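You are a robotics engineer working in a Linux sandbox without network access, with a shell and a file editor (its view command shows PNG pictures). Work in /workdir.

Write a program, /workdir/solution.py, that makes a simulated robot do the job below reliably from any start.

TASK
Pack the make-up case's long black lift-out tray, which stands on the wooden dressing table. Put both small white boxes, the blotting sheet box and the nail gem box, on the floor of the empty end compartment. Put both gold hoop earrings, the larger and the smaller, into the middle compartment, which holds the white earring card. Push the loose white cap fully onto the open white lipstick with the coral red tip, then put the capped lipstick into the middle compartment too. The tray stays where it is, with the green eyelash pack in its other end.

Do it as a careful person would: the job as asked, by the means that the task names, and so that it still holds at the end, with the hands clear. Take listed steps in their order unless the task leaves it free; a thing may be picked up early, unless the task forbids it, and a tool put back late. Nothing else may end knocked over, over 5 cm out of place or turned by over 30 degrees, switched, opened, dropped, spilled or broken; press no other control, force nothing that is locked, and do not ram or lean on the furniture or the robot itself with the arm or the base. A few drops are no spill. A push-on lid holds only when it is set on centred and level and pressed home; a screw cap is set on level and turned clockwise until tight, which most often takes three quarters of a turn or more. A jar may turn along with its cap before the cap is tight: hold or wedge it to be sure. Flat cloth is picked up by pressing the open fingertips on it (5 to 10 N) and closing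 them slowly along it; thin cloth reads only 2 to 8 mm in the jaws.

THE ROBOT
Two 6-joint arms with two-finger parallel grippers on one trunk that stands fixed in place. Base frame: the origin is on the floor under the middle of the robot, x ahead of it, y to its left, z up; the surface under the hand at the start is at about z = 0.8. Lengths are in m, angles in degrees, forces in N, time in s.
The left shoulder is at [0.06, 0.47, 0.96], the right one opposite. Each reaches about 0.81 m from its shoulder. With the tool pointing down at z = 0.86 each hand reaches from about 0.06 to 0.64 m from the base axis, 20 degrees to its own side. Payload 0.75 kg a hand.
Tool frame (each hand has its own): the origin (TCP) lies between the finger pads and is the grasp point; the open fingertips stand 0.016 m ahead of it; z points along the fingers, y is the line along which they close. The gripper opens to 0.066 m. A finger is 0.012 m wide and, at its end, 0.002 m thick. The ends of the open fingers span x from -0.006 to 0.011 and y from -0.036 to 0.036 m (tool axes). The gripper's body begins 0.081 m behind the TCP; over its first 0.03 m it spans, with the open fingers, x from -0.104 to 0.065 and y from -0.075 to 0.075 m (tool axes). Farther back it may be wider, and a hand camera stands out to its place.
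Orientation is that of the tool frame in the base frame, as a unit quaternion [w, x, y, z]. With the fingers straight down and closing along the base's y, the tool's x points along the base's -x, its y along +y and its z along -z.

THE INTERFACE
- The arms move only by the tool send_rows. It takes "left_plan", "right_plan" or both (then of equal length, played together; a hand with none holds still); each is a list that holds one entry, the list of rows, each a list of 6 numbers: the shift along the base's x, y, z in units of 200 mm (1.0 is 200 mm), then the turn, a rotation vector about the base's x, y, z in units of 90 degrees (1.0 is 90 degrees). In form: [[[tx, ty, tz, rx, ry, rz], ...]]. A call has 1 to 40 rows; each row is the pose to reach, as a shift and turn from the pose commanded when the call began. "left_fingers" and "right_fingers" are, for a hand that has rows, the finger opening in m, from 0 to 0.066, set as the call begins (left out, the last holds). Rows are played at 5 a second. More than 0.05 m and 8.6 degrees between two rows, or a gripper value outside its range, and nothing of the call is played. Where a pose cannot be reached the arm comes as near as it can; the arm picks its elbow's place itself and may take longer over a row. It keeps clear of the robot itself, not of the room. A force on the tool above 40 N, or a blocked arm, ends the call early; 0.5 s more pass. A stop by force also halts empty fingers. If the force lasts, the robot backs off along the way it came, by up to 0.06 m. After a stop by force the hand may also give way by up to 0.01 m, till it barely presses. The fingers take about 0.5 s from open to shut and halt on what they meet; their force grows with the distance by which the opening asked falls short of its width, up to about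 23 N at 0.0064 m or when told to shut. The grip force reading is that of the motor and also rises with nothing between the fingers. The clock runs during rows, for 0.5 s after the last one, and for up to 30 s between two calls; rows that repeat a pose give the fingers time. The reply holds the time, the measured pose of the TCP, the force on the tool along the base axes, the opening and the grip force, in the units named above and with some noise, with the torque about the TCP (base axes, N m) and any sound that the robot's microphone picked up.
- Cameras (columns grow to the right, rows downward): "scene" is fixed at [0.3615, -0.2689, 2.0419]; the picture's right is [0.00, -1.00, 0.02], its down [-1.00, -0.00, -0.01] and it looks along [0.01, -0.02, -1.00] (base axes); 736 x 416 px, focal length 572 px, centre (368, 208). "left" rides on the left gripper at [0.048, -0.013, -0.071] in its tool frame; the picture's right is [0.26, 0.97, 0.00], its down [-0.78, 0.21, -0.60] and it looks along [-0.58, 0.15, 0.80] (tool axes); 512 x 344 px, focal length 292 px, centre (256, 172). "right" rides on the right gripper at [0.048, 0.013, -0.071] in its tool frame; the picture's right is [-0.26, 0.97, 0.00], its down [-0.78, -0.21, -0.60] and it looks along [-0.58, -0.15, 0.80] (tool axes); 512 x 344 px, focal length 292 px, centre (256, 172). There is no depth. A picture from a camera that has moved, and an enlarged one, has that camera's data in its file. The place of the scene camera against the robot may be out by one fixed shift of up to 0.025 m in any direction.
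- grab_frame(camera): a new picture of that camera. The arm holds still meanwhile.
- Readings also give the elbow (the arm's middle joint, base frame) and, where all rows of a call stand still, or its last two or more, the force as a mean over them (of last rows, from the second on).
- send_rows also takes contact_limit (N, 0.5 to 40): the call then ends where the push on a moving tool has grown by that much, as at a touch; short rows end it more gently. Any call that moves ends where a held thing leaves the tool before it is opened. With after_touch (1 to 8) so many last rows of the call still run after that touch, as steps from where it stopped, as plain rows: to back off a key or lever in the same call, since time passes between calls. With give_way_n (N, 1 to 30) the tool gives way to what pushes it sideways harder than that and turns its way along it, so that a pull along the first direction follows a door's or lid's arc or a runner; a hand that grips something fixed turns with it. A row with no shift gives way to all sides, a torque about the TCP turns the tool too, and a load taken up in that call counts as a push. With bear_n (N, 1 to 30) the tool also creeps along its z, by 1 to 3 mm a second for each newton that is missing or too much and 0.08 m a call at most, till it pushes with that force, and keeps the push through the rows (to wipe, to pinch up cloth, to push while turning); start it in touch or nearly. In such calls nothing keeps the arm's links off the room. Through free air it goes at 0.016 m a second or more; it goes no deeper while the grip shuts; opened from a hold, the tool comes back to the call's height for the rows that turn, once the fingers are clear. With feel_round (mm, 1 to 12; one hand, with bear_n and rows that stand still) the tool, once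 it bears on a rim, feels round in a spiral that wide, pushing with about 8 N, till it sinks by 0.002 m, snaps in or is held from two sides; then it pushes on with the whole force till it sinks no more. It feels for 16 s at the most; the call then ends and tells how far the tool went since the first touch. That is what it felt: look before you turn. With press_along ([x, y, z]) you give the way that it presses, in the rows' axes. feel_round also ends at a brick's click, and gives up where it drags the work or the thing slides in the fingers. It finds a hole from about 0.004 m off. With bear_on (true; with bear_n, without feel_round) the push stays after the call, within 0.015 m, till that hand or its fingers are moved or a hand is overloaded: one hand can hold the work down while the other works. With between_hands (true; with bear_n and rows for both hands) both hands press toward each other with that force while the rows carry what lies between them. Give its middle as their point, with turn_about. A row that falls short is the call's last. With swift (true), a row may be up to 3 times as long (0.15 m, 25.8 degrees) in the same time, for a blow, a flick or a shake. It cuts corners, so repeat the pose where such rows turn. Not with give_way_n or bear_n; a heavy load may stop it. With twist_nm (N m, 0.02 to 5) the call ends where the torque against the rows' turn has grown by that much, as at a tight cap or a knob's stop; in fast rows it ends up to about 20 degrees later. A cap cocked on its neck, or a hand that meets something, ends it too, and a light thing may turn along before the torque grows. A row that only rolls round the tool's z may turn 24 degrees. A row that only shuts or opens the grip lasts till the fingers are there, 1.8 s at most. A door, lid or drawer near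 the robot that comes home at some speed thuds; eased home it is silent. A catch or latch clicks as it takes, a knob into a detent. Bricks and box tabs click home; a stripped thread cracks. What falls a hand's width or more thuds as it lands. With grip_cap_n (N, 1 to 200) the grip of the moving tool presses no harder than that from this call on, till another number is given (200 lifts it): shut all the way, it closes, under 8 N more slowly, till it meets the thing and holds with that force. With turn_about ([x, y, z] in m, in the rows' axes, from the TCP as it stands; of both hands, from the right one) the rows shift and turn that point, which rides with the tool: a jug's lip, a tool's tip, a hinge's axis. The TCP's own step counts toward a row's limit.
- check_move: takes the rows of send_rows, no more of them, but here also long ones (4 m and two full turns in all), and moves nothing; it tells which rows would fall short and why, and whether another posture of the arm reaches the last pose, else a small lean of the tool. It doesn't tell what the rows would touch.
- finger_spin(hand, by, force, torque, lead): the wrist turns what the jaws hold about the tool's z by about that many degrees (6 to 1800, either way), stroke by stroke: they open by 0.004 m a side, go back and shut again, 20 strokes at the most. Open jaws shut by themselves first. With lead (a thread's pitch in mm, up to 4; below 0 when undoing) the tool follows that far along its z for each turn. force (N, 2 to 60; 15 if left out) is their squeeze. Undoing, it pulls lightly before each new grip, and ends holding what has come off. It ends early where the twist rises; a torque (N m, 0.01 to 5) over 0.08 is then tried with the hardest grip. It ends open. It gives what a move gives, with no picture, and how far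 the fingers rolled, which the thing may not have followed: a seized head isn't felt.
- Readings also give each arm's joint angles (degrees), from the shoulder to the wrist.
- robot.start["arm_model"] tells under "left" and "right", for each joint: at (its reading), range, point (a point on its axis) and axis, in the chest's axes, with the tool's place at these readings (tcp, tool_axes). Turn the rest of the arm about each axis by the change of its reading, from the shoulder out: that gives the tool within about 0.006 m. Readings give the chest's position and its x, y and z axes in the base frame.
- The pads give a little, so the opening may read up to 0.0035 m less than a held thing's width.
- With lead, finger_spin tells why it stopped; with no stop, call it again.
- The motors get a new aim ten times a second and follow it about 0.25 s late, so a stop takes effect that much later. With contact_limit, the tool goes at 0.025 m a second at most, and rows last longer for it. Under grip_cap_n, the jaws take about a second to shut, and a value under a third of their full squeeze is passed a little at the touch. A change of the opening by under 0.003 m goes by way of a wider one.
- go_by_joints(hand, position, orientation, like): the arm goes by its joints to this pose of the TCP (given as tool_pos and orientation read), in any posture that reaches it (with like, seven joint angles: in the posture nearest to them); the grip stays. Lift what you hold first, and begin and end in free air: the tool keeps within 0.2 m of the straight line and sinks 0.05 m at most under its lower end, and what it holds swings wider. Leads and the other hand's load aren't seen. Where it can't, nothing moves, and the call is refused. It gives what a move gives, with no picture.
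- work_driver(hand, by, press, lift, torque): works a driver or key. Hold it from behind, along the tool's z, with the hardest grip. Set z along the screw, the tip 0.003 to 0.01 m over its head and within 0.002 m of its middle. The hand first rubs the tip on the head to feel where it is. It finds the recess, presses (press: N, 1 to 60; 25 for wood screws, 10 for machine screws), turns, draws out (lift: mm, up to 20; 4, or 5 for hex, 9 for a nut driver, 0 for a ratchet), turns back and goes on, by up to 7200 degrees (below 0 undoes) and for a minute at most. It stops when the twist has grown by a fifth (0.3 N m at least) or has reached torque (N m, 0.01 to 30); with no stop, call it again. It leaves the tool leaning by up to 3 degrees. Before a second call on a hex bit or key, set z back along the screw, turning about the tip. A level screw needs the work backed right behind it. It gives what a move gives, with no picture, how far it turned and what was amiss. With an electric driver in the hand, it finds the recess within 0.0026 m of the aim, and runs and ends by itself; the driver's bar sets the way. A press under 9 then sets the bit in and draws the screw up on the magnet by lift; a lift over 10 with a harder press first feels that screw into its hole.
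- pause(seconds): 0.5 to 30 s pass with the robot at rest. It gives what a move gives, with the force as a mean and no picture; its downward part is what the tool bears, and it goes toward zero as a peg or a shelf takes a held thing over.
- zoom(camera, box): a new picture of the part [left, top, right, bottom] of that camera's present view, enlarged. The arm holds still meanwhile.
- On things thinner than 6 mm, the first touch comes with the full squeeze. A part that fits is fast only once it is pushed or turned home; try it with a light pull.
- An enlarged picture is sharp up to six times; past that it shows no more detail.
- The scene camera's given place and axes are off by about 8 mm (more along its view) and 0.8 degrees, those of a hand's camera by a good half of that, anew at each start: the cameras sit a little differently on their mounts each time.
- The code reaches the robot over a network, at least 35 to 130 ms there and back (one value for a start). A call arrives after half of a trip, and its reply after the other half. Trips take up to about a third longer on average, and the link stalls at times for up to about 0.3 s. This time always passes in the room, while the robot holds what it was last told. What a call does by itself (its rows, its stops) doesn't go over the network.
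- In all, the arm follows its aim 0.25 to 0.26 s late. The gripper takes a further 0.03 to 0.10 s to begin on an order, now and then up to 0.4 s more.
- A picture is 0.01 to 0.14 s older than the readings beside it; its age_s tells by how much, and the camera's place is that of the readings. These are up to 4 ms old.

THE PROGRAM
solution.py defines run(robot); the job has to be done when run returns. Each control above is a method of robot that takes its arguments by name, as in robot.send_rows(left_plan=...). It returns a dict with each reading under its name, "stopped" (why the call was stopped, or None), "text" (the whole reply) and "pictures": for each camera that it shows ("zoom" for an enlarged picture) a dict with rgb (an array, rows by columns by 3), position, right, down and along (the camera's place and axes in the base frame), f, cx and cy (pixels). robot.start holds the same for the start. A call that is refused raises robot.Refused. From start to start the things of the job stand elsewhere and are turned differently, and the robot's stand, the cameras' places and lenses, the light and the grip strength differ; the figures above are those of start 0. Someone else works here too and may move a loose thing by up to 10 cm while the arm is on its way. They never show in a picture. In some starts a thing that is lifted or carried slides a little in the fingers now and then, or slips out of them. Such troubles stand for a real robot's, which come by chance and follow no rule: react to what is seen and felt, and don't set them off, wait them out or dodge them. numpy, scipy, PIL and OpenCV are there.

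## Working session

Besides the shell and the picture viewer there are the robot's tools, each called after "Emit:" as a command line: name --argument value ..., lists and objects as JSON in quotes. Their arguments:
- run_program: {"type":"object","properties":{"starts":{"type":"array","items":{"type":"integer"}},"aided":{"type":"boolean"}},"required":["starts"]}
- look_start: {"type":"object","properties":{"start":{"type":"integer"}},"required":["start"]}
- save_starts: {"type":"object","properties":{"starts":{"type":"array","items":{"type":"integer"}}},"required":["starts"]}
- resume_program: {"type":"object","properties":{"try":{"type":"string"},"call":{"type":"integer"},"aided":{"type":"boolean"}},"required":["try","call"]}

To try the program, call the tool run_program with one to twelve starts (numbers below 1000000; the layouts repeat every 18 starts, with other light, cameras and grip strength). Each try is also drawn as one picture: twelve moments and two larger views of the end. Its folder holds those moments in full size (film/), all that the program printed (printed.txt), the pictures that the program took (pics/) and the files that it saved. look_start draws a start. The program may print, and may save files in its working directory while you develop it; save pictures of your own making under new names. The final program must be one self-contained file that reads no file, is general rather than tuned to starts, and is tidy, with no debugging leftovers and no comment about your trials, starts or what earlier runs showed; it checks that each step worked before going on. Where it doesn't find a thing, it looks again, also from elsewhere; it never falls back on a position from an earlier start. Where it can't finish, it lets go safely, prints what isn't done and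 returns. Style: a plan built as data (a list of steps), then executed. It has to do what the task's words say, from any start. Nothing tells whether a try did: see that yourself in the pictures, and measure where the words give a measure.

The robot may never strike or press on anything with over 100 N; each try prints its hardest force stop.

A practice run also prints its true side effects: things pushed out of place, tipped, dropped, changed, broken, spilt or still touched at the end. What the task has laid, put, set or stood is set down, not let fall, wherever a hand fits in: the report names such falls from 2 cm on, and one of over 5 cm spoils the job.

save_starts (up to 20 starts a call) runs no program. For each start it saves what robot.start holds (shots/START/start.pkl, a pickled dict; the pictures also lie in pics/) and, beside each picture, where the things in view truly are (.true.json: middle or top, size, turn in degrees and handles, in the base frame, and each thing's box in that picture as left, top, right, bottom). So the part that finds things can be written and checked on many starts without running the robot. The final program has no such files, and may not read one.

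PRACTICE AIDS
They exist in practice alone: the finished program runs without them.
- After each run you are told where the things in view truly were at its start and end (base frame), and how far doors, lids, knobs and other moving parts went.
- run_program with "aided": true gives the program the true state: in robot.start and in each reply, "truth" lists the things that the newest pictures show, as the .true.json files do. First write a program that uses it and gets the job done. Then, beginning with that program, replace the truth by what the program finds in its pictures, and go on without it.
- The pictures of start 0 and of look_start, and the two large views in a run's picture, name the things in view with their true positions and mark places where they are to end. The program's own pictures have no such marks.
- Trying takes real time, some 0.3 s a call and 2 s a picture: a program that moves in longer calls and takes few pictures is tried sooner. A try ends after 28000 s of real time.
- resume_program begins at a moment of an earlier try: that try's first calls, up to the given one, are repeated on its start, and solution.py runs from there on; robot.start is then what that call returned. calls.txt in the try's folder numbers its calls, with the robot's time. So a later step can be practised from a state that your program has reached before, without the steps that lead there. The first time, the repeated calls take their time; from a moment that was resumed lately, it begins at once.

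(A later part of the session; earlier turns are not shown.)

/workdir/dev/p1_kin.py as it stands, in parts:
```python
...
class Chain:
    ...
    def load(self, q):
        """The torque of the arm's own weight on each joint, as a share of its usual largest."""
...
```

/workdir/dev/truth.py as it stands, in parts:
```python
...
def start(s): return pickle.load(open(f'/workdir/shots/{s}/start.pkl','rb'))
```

View /tmp/m1.png

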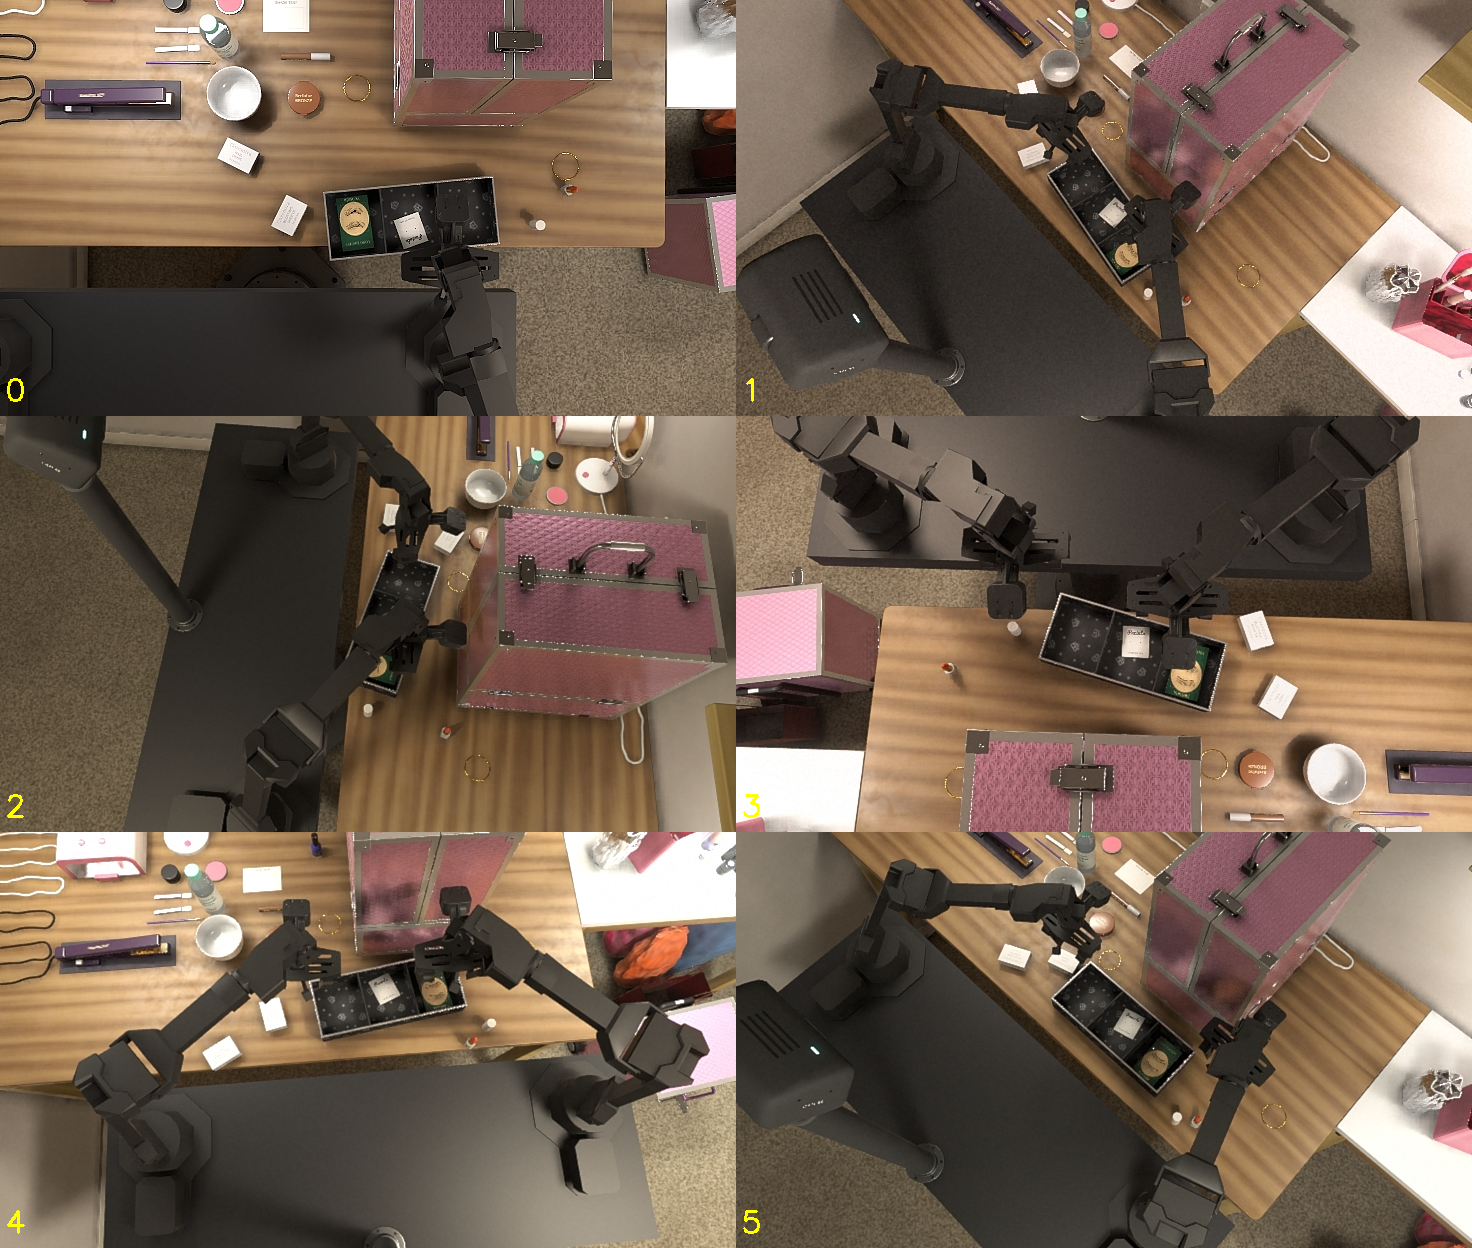

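View /tmp/m2.png

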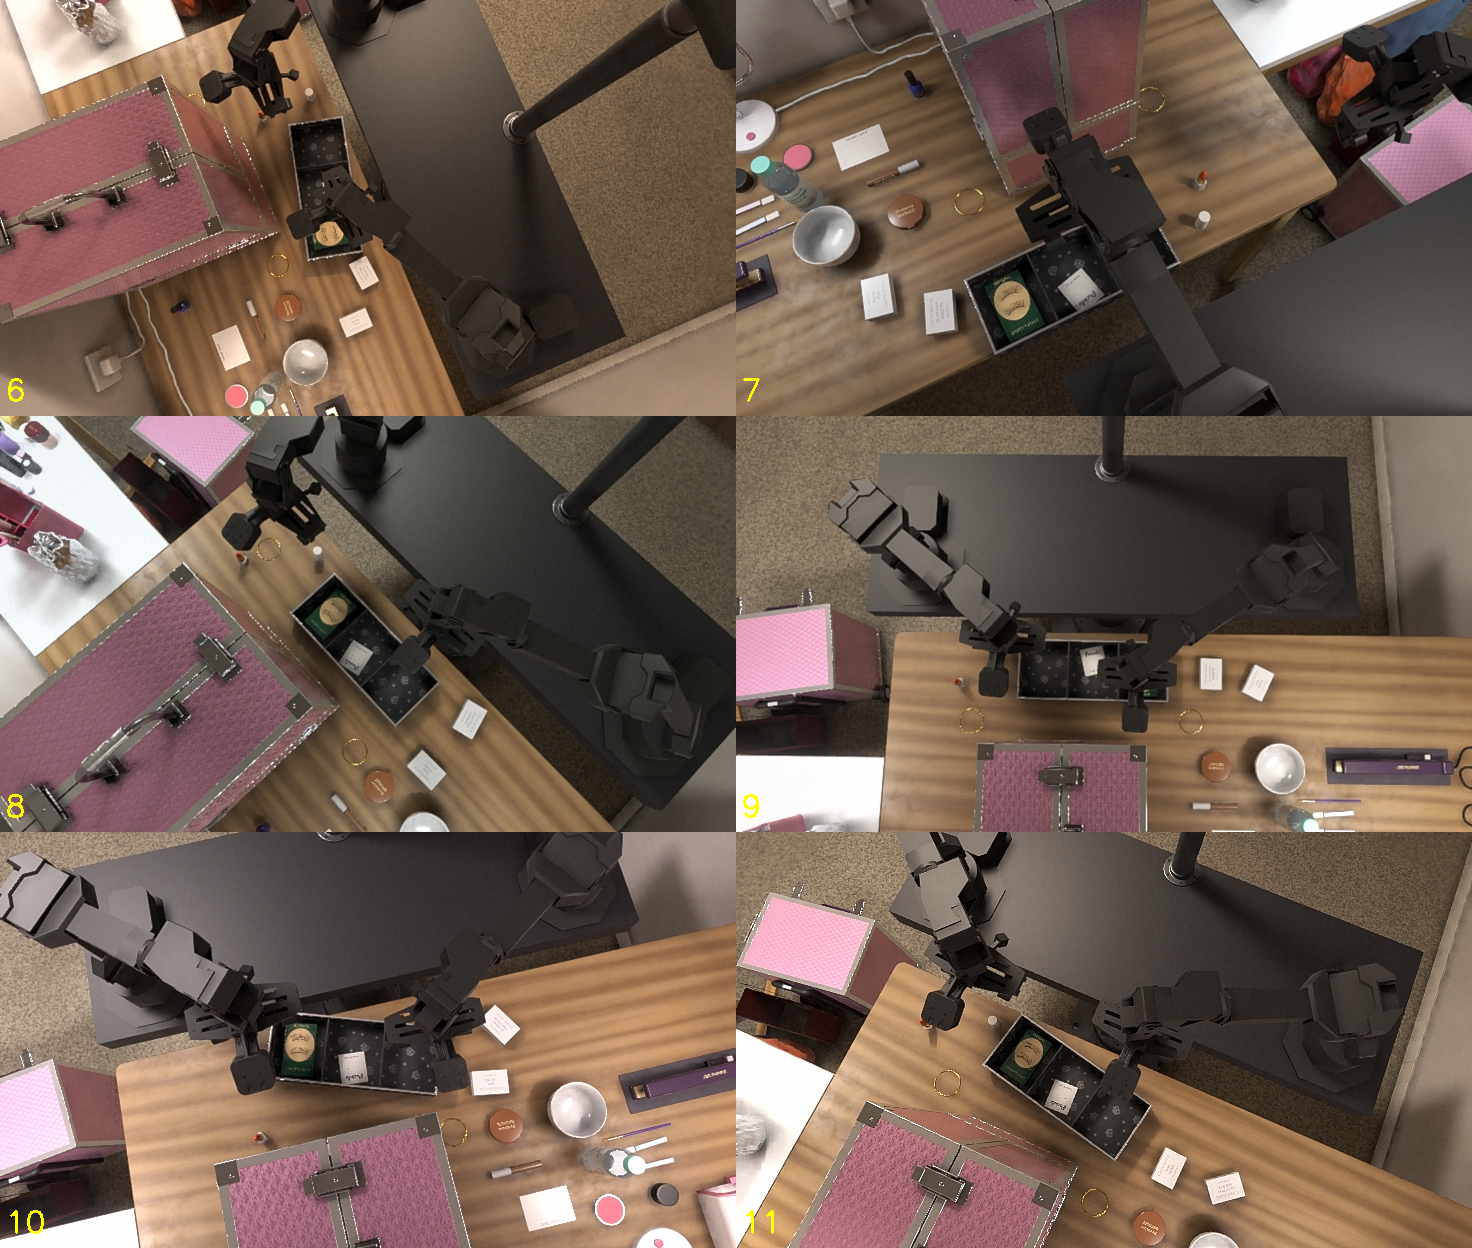

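View /tmp/m3.png

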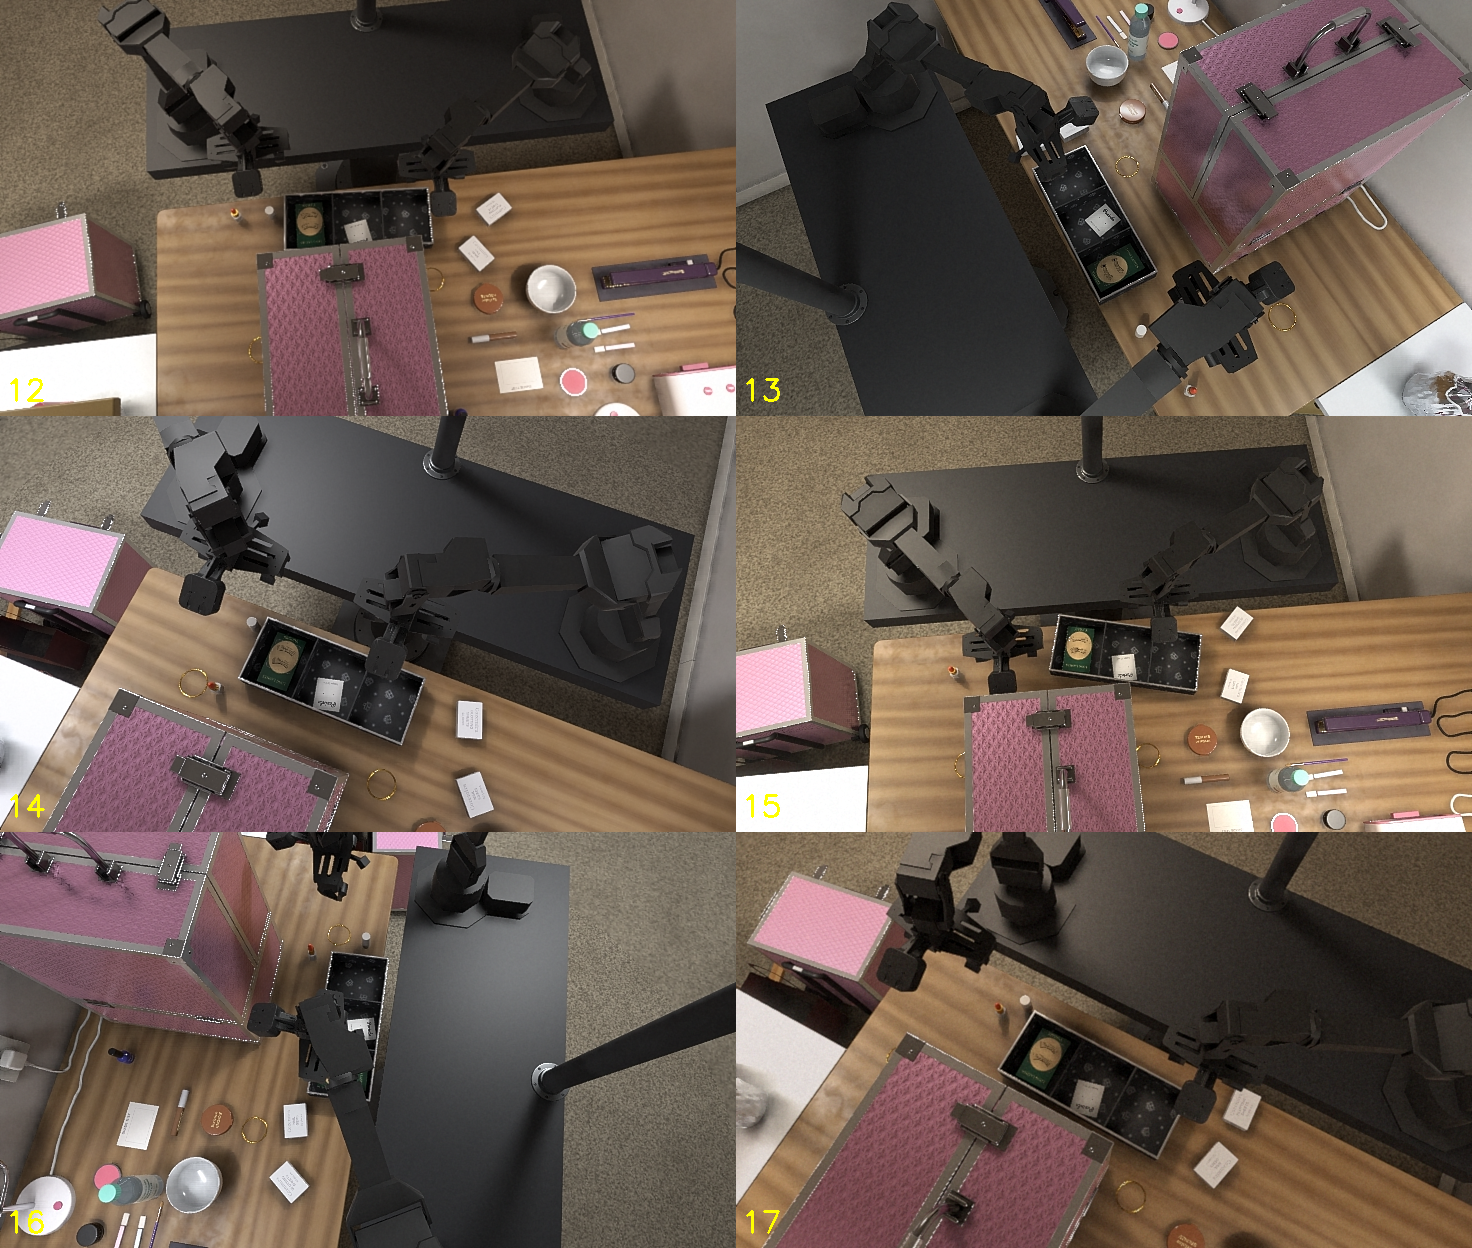

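```bash
cd /workdir && python3 -c "
import cv2,numpy as np,glob
f=['runs/002_start0/pics/%s.png'%n for n in ('001_right','007_right','010_right','014_right','016_right','017_zoom')]+['runs/003_start0/pics/018_right.png','runs/003_start0/pics/030_right.png', sorted(glob.glob('runs/003_start11/pics/*left.png'))[4]]
ims=[cv2.resize(cv2.imread(x),(512,344)) for x in f]
cv2.imwrite('/tmp/m1.png',np.vstack([np.hstack(ims[i:i+3]) for i in range(0,9,3)]))
"; cat dev/fric0.py dev/fric1.py; cat solution.py; python3 -c "
import pickle
s=pickle.load(open('shots/0/start.pkl','rb')); print(s['arm_model']); print([k for k in s]); print({k:v for k,v in s['pictures']['right'].items() if k!='rgb'})"
```

```text
import sys; sys.path.insert(0,'dev')
from cal1 import *
def jac(am,q):
    A,P,t,R=chain(am,q); return np.vstack([np.cross(A,t-P).T,A.T]),t,R
def ik(am,q,p,R):
    q=np.array(q,float)
    for i in range(8):
        J,t,Rt=jac(am,q); q[J6]+=np.degrees(np.linalg.solve(J,np.r_[p-t,Rot.from_matrix(R@Rt.T).as_rotvec()]))
    return q
if __name__=='__main__':
  for run in sys.argv[1:]:
    L=pickle.load(open(run+'/log.pkl','rb')); am=L[0][2]['arm_model']; prev={}
    for n,k,r,c in L:
        if n!='send_rows': continue
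        h='left' if 'left_plan' in k else 'right'
        q=np.array(r[h+'_joint angles']); J,t,R=jac(am[h],q)
        qc=ik(am[h],q,*c[h]); tau=J.T@np.r_[r[h+'_contact_force'],r[h+'_moment']]
        print(h[0],'fk',(t-r[h+'_tool_pos'])*1e3,'moved',np.sign(qc-prev.get(h,qc))[J6].astype(int),'lag',(qc-q)[J6],'tau',tau); prev[h]=qc
import sys; sys.path.insert(0,'dev')
from fric0 import *
for run in sys.argv[1:]:
    L=pickle.load(open(run+'/log.pkl','rb')); am=L[0][2]['arm_model']; h='right'
    for n,k,r,c in L:
        if n=='grab_frame': continue
        q=np.array(r[h+'_joint angles']); qc=ik(am[h],q,*c[h])
        print(n[0],'%.1f'%r['time'],'z %.4f'%r[h+'_tool_pos'][2],'q',q[J6].round(1).tolist(),'lag',(qc-q)[J6].round(1).tolist(),'F',r[h+'_contact_force'],r['stopped'] or '')
import time, pickle, numpy as np
from scipy.spatial.transform import Rotation as Rot
LOG=[]
DOWN=np.array([[-1,0,0],[0,1,0],[0,0,-1.]])
def Rz(a): return Rot.from_euler('z',a,degrees=True).as_matrix()
def Ry(a): return Rot.from_euler('y',a,degrees=True).as_matrix()
def Rx(a): return Rot.from_euler('x',a,degrees=True).as_matrix()
def quatR(q): return Rot.from_quat([q[1],q[2],q[3],q[0]]).as_matrix()
class Bot:
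    def __init__(s,robot):
        s.robot=robot; s.last=robot.start
        s.cmd={h:(np.array(robot.start[h+'_tool_pos']),quatR(robot.start[h+'_orientation'])) for h in('left','right')}
        LOG.append(('start',{},robot.start,dict(s.cmd)))
        s.truth={}
        for t in robot.start.get('truth',[]):
            n=t['name']
            if n=='hoop earring': n='hoop%d'%round(t['size'][0]*1000)
            s.truth[n]=t
    def call(s,name,**k):
        r=getattr(s.robot,name)(**k)
        if 'right_tool_pos' in r: s.last=r
        if r['stopped']: print('STOPPED',name,r['stopped'])
        LOG.append((name,k,r,dict(s.cmd))); return r
    def move(s,h,p,R,hold=1,step=0.04,**k):
        p0,R0=s.cmd[h]; d=np.array(p)-p0; rv=Rot.from_matrix(R@R0.T).as_rotvec(degrees=True)
        n=max(1,int(np.ceil(max(np.linalg.norm(d)/step,np.linalg.norm(rv)/8))))
        rows=[list(d*i/n/0.2)+list(rv*i/n/90) for i in range(1,n+1)]
        rows+= [rows[-1]]*hold
        s.cmd[h]=(np.array(p,float),R)
        return s.call('send_rows',**{h+'_plan':[rows]},**k)
    def save(s): pickle.dump(LOG,open('log.pkl','wb'))
def run(robot):
    b=Bot(robot); h='right'
    def step(tag,row,n):
        out=[]
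        for i in range(n):
            for r_ in row:
                r=b.call('send_rows',right_plan=[[r_]])
            out.append(np.r_[np.array(r[h+'_tool_pos'])*1e3,Rot.from_matrix(quatR(r[h+'_orientation'])@DOWN.T).as_rotvec(degrees=True)])
        print(tag); print(np.round(np.array(out)-out[0],1).T)
    np.set_printoptions(suppress=True,linewidth=200)
    try:
        b.move(h,[0.3,-0.5,1.0],DOWN)
        b.move(h,[0.36,-0.47,0.95],DOWN,hold=5)
        step('y0.3',[[0,0.0015,0,0,0,0]],12)
        step('y0.7',[[0,0.0035,0,0,0,0]],12)
        step('yaw.15',[[0,0,0,0,0,0.15/90]],12)
        step('rx.3',[[0,0,0,0.3/90,0,0]],12)
        step('alt',[[0.0531,0.0312,0.0413,0.0321,0.0213,0.0177],[-0.0531,-0.0312,-0.0413,-0.0321,-0.0213,-0.0177]],12)
        step('zero',[[0]*6],8)
    finally:
        b.save()
{'left': {'at': [-0.1, -4.01, 0.0, 93.9, 0.02, 90.78, -0.18], 'range': [[-175.0, 175.0], [-104.0, 70.0], [0.0, 0.0], [2.0, 178.0], [-175.0, 175.0], [-105.0, 126.0], [-175.0, 175.0]], 'point': [[0.06, 0.47, -0.0481], [0.06, 0.47, 0.0], [0.06, 0.47, 0.0], [0.0984, 0.4701, 0.3034], [0.2984, 0.4704, 0.3038], [0.3984, 0.4706, 0.304], [0.3972, 0.4706, 0.1993]], 'axis': [[0.0, 0.0, -1.0], [-0.0018, 1.0, 0.0], [0.0, 0.0, 0.0], [-0.0018, 1.0, 0.0], [-1.0, -0.0018, -0.0019], [-0.0018, 1.0, -0.0003], [0.0117, 0.0003, 0.9999]], 'slides': [False, False, False, False, False, False, False], 'tcp': [0.3962, 0.4706, 0.1043], 'tool_axes': [[-0.9999, 0.0005, 0.0109], [0.0005, 1.0, -0.0003], [-0.0109, -0.0003, -0.9999]]}, 'right': {'at': [16.54, -27.92, 0.0, 114.74, 0.1, 93.46, 16.36], 'range': [[-175.0, 175.0], [-104.0, 70.0], [0.0, 0.0], [2.0, 178.0], [-175.0, 175.0], [-105.0, 126.0], [-175.0, 175.0]], 'point': [[0.06, -0.47, -0.048], [0.06, -0.47, 0.0], [0.06, -0.47, 0.0], [-0.0242,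 -0.495, 0.293], [0.1672, -0.4382, 0.3041], [0.2629, -0.4097, 0.3096], [0.2624, -0.4097, 0.2049]], 'axis': [[0.0, 0.0, 1.0], [-0.2847, 0.9586, 0.0], [0.0, 0.0, 0.0], [-0.2847, 0.9586, 0.0], [0.9571, 0.2843, 0.0556], [-0.2848, 0.9586, 0.0018], [-0.005, 0.0004, -1.0]], 'slides': [False, False, False, False, False, False, False], 'tcp': [0.262, -0.4097, 0.1099], 'tool_axes': [[-1.0, -0.0025, 0.0043], [-0.0025, 1.0, 0.0004], [-0.0043, 0.0004, -1.0]]}}
['stopped', 'text', 'time', 'left_tool_pos', 'left_orientation', 'left_contact_force', 'left_moment', 'left_opening', 'left_finger_force', 'left_joint angles', 'left_elbow', 'right_tool_pos', 'right_orientation', 'right_contact_force', 'right_moment', 'right_opening', 'right_finger_force', 'right_joint angles', 'right_elbow', 'chest position', 'chest axes', 'pictures', 'arm_model']
{'position': array([ 0.2139, -0.3974,  1.1412]), 'right': array([ 0.2542,  0.9672, -0.0013]), 'down': array([ 0.7792, -0.2039,  0.5927]), 'along': array([ 0.573 , -0.1516, -0.8054]), 'f': 292.4, 'cx': 256.0, 'cy': 172.0, 'age_s': 0.022}
```

View /tmp/m1.png

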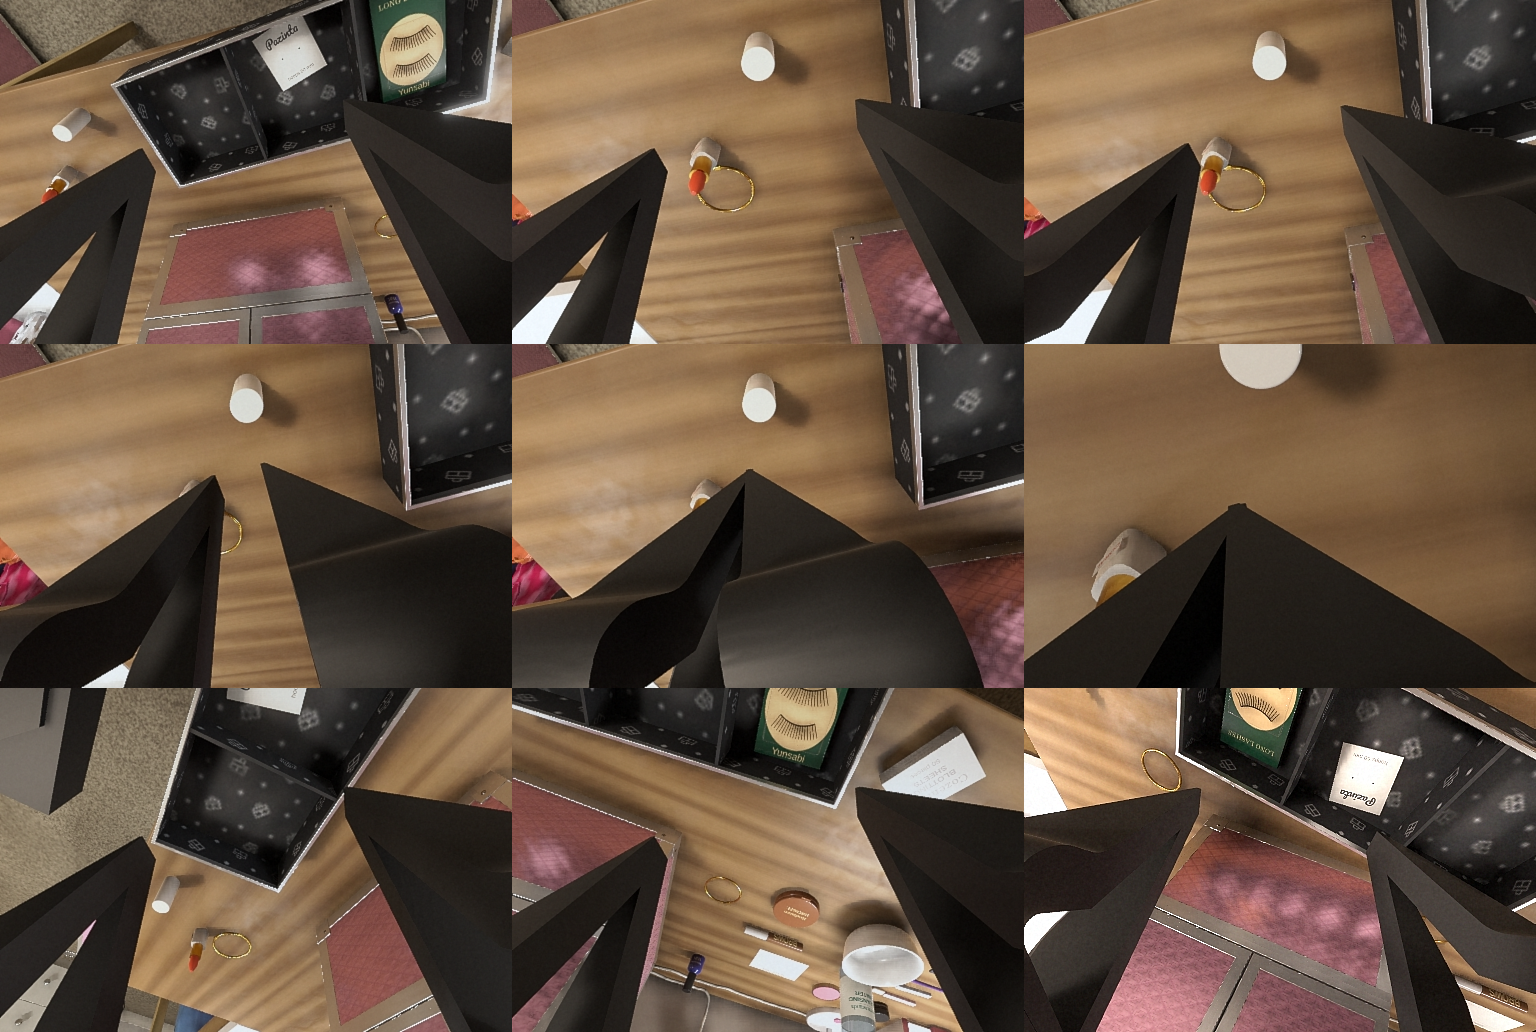

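```bash
cd /workdir && python3 -c "
import cv2,numpy as np,glob
f=['runs/002_start0/pics/%s.png'%n for n in ('002_zoom','003_zoom')]+sorted(glob.glob('runs/003_start0/pics/*zoom.png'))[:4]
ims=[cv2.resize(cv2.imread(x),(512,320)) for x in f]
cv2.imwrite('/tmp/m1.png',np.vstack([np.hstack(ims[i:i+3]) for i in range(0,6,3)]))
"; cat runs/003_start0/solution.py | tail -42
```

```text
        rows=[list(d*i/n/0.2)+list(rv*i/n/90) for i in range(1,n+1)]
        rows+= [rows[-1]]*hold
        s.cmd[h]=(np.array(p,float),R)
        return s.call('send_rows',**{h+'_plan':[rows]},**k)
    def save(s): pickle.dump(LOG,open('log.pkl','wb'))
def run(robot):
    b=Bot(robot); rng=np.random.default_rng(1)
    tray=np.array(b.truth['lift-out tray']['centre'])
    single=abs(tray[1])>0.3
    try:
        if single:
            h='right'
            # gripper seen from above
            b.move(h,[0.28,-0.35,1.15],DOWN)
            R=Rx(90)@DOWN
            b.move(h,[0.30,-0.2,1.25],R)
            for roll,op in ((0,0.066),(90,0.066),(90,0.02)):
                b.move(h,[0.30,-0.2,1.25],R@Rz(roll),hold=3,right_fingers=op)
                b.call('zoom',camera='scene',box=[290,170,490,330])
                b.call('zoom',camera='scene',box=[300,210,423,290])
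            b.move(h,[0.30,-0.2,1.25],R,right_fingers=0.066)
            b.move(h,[0.28,-0.35,1.15],DOWN)
            arms=['right']
        else:
            arms=['right','left']
            b.move('left',[0.25,0.4,1.08],DOWN); b.move('right',[0.25,-0.4,1.08],DOWN)
        for h in arms:
            sg=1 if h=='left' else -1
            S=np.array([0.06,0.47*sg,0.96]); n=0
            while n<16:
                p=np.array([rng.uniform(0.24,0.34),tray[1]+rng.uniform(-0.2,0.2),rng.uniform(0.95,1.08)])
                R=Rz(rng.uniform(-70,70)-sg*20)@DOWN
                t=rng.normal(0,1,2)*[16,8]
                R=Rx(t[0])@Ry(t[1])@R
                W=p-0.2*R[:,2]
                if np.linalg.norm(W-S)>0.59 or W[0]>0.36: continue
                cam=p+R@[0.048,0,-0.071]; ax=R@[-0.3,0,1]; hit=cam+ax*(0.85-cam[2])/ax[2]
                if abs(hit[0]-tray[0]-0.06)>0.07 or abs(hit[1]-tray[1])>0.15: continue
                b.move(h,p,R,hold=2); b.call('grab_frame',camera=h); n+=1
            b.move(h,[0.25,0.4*sg,1.08],DOWN)
    finally:
        b.save()
```

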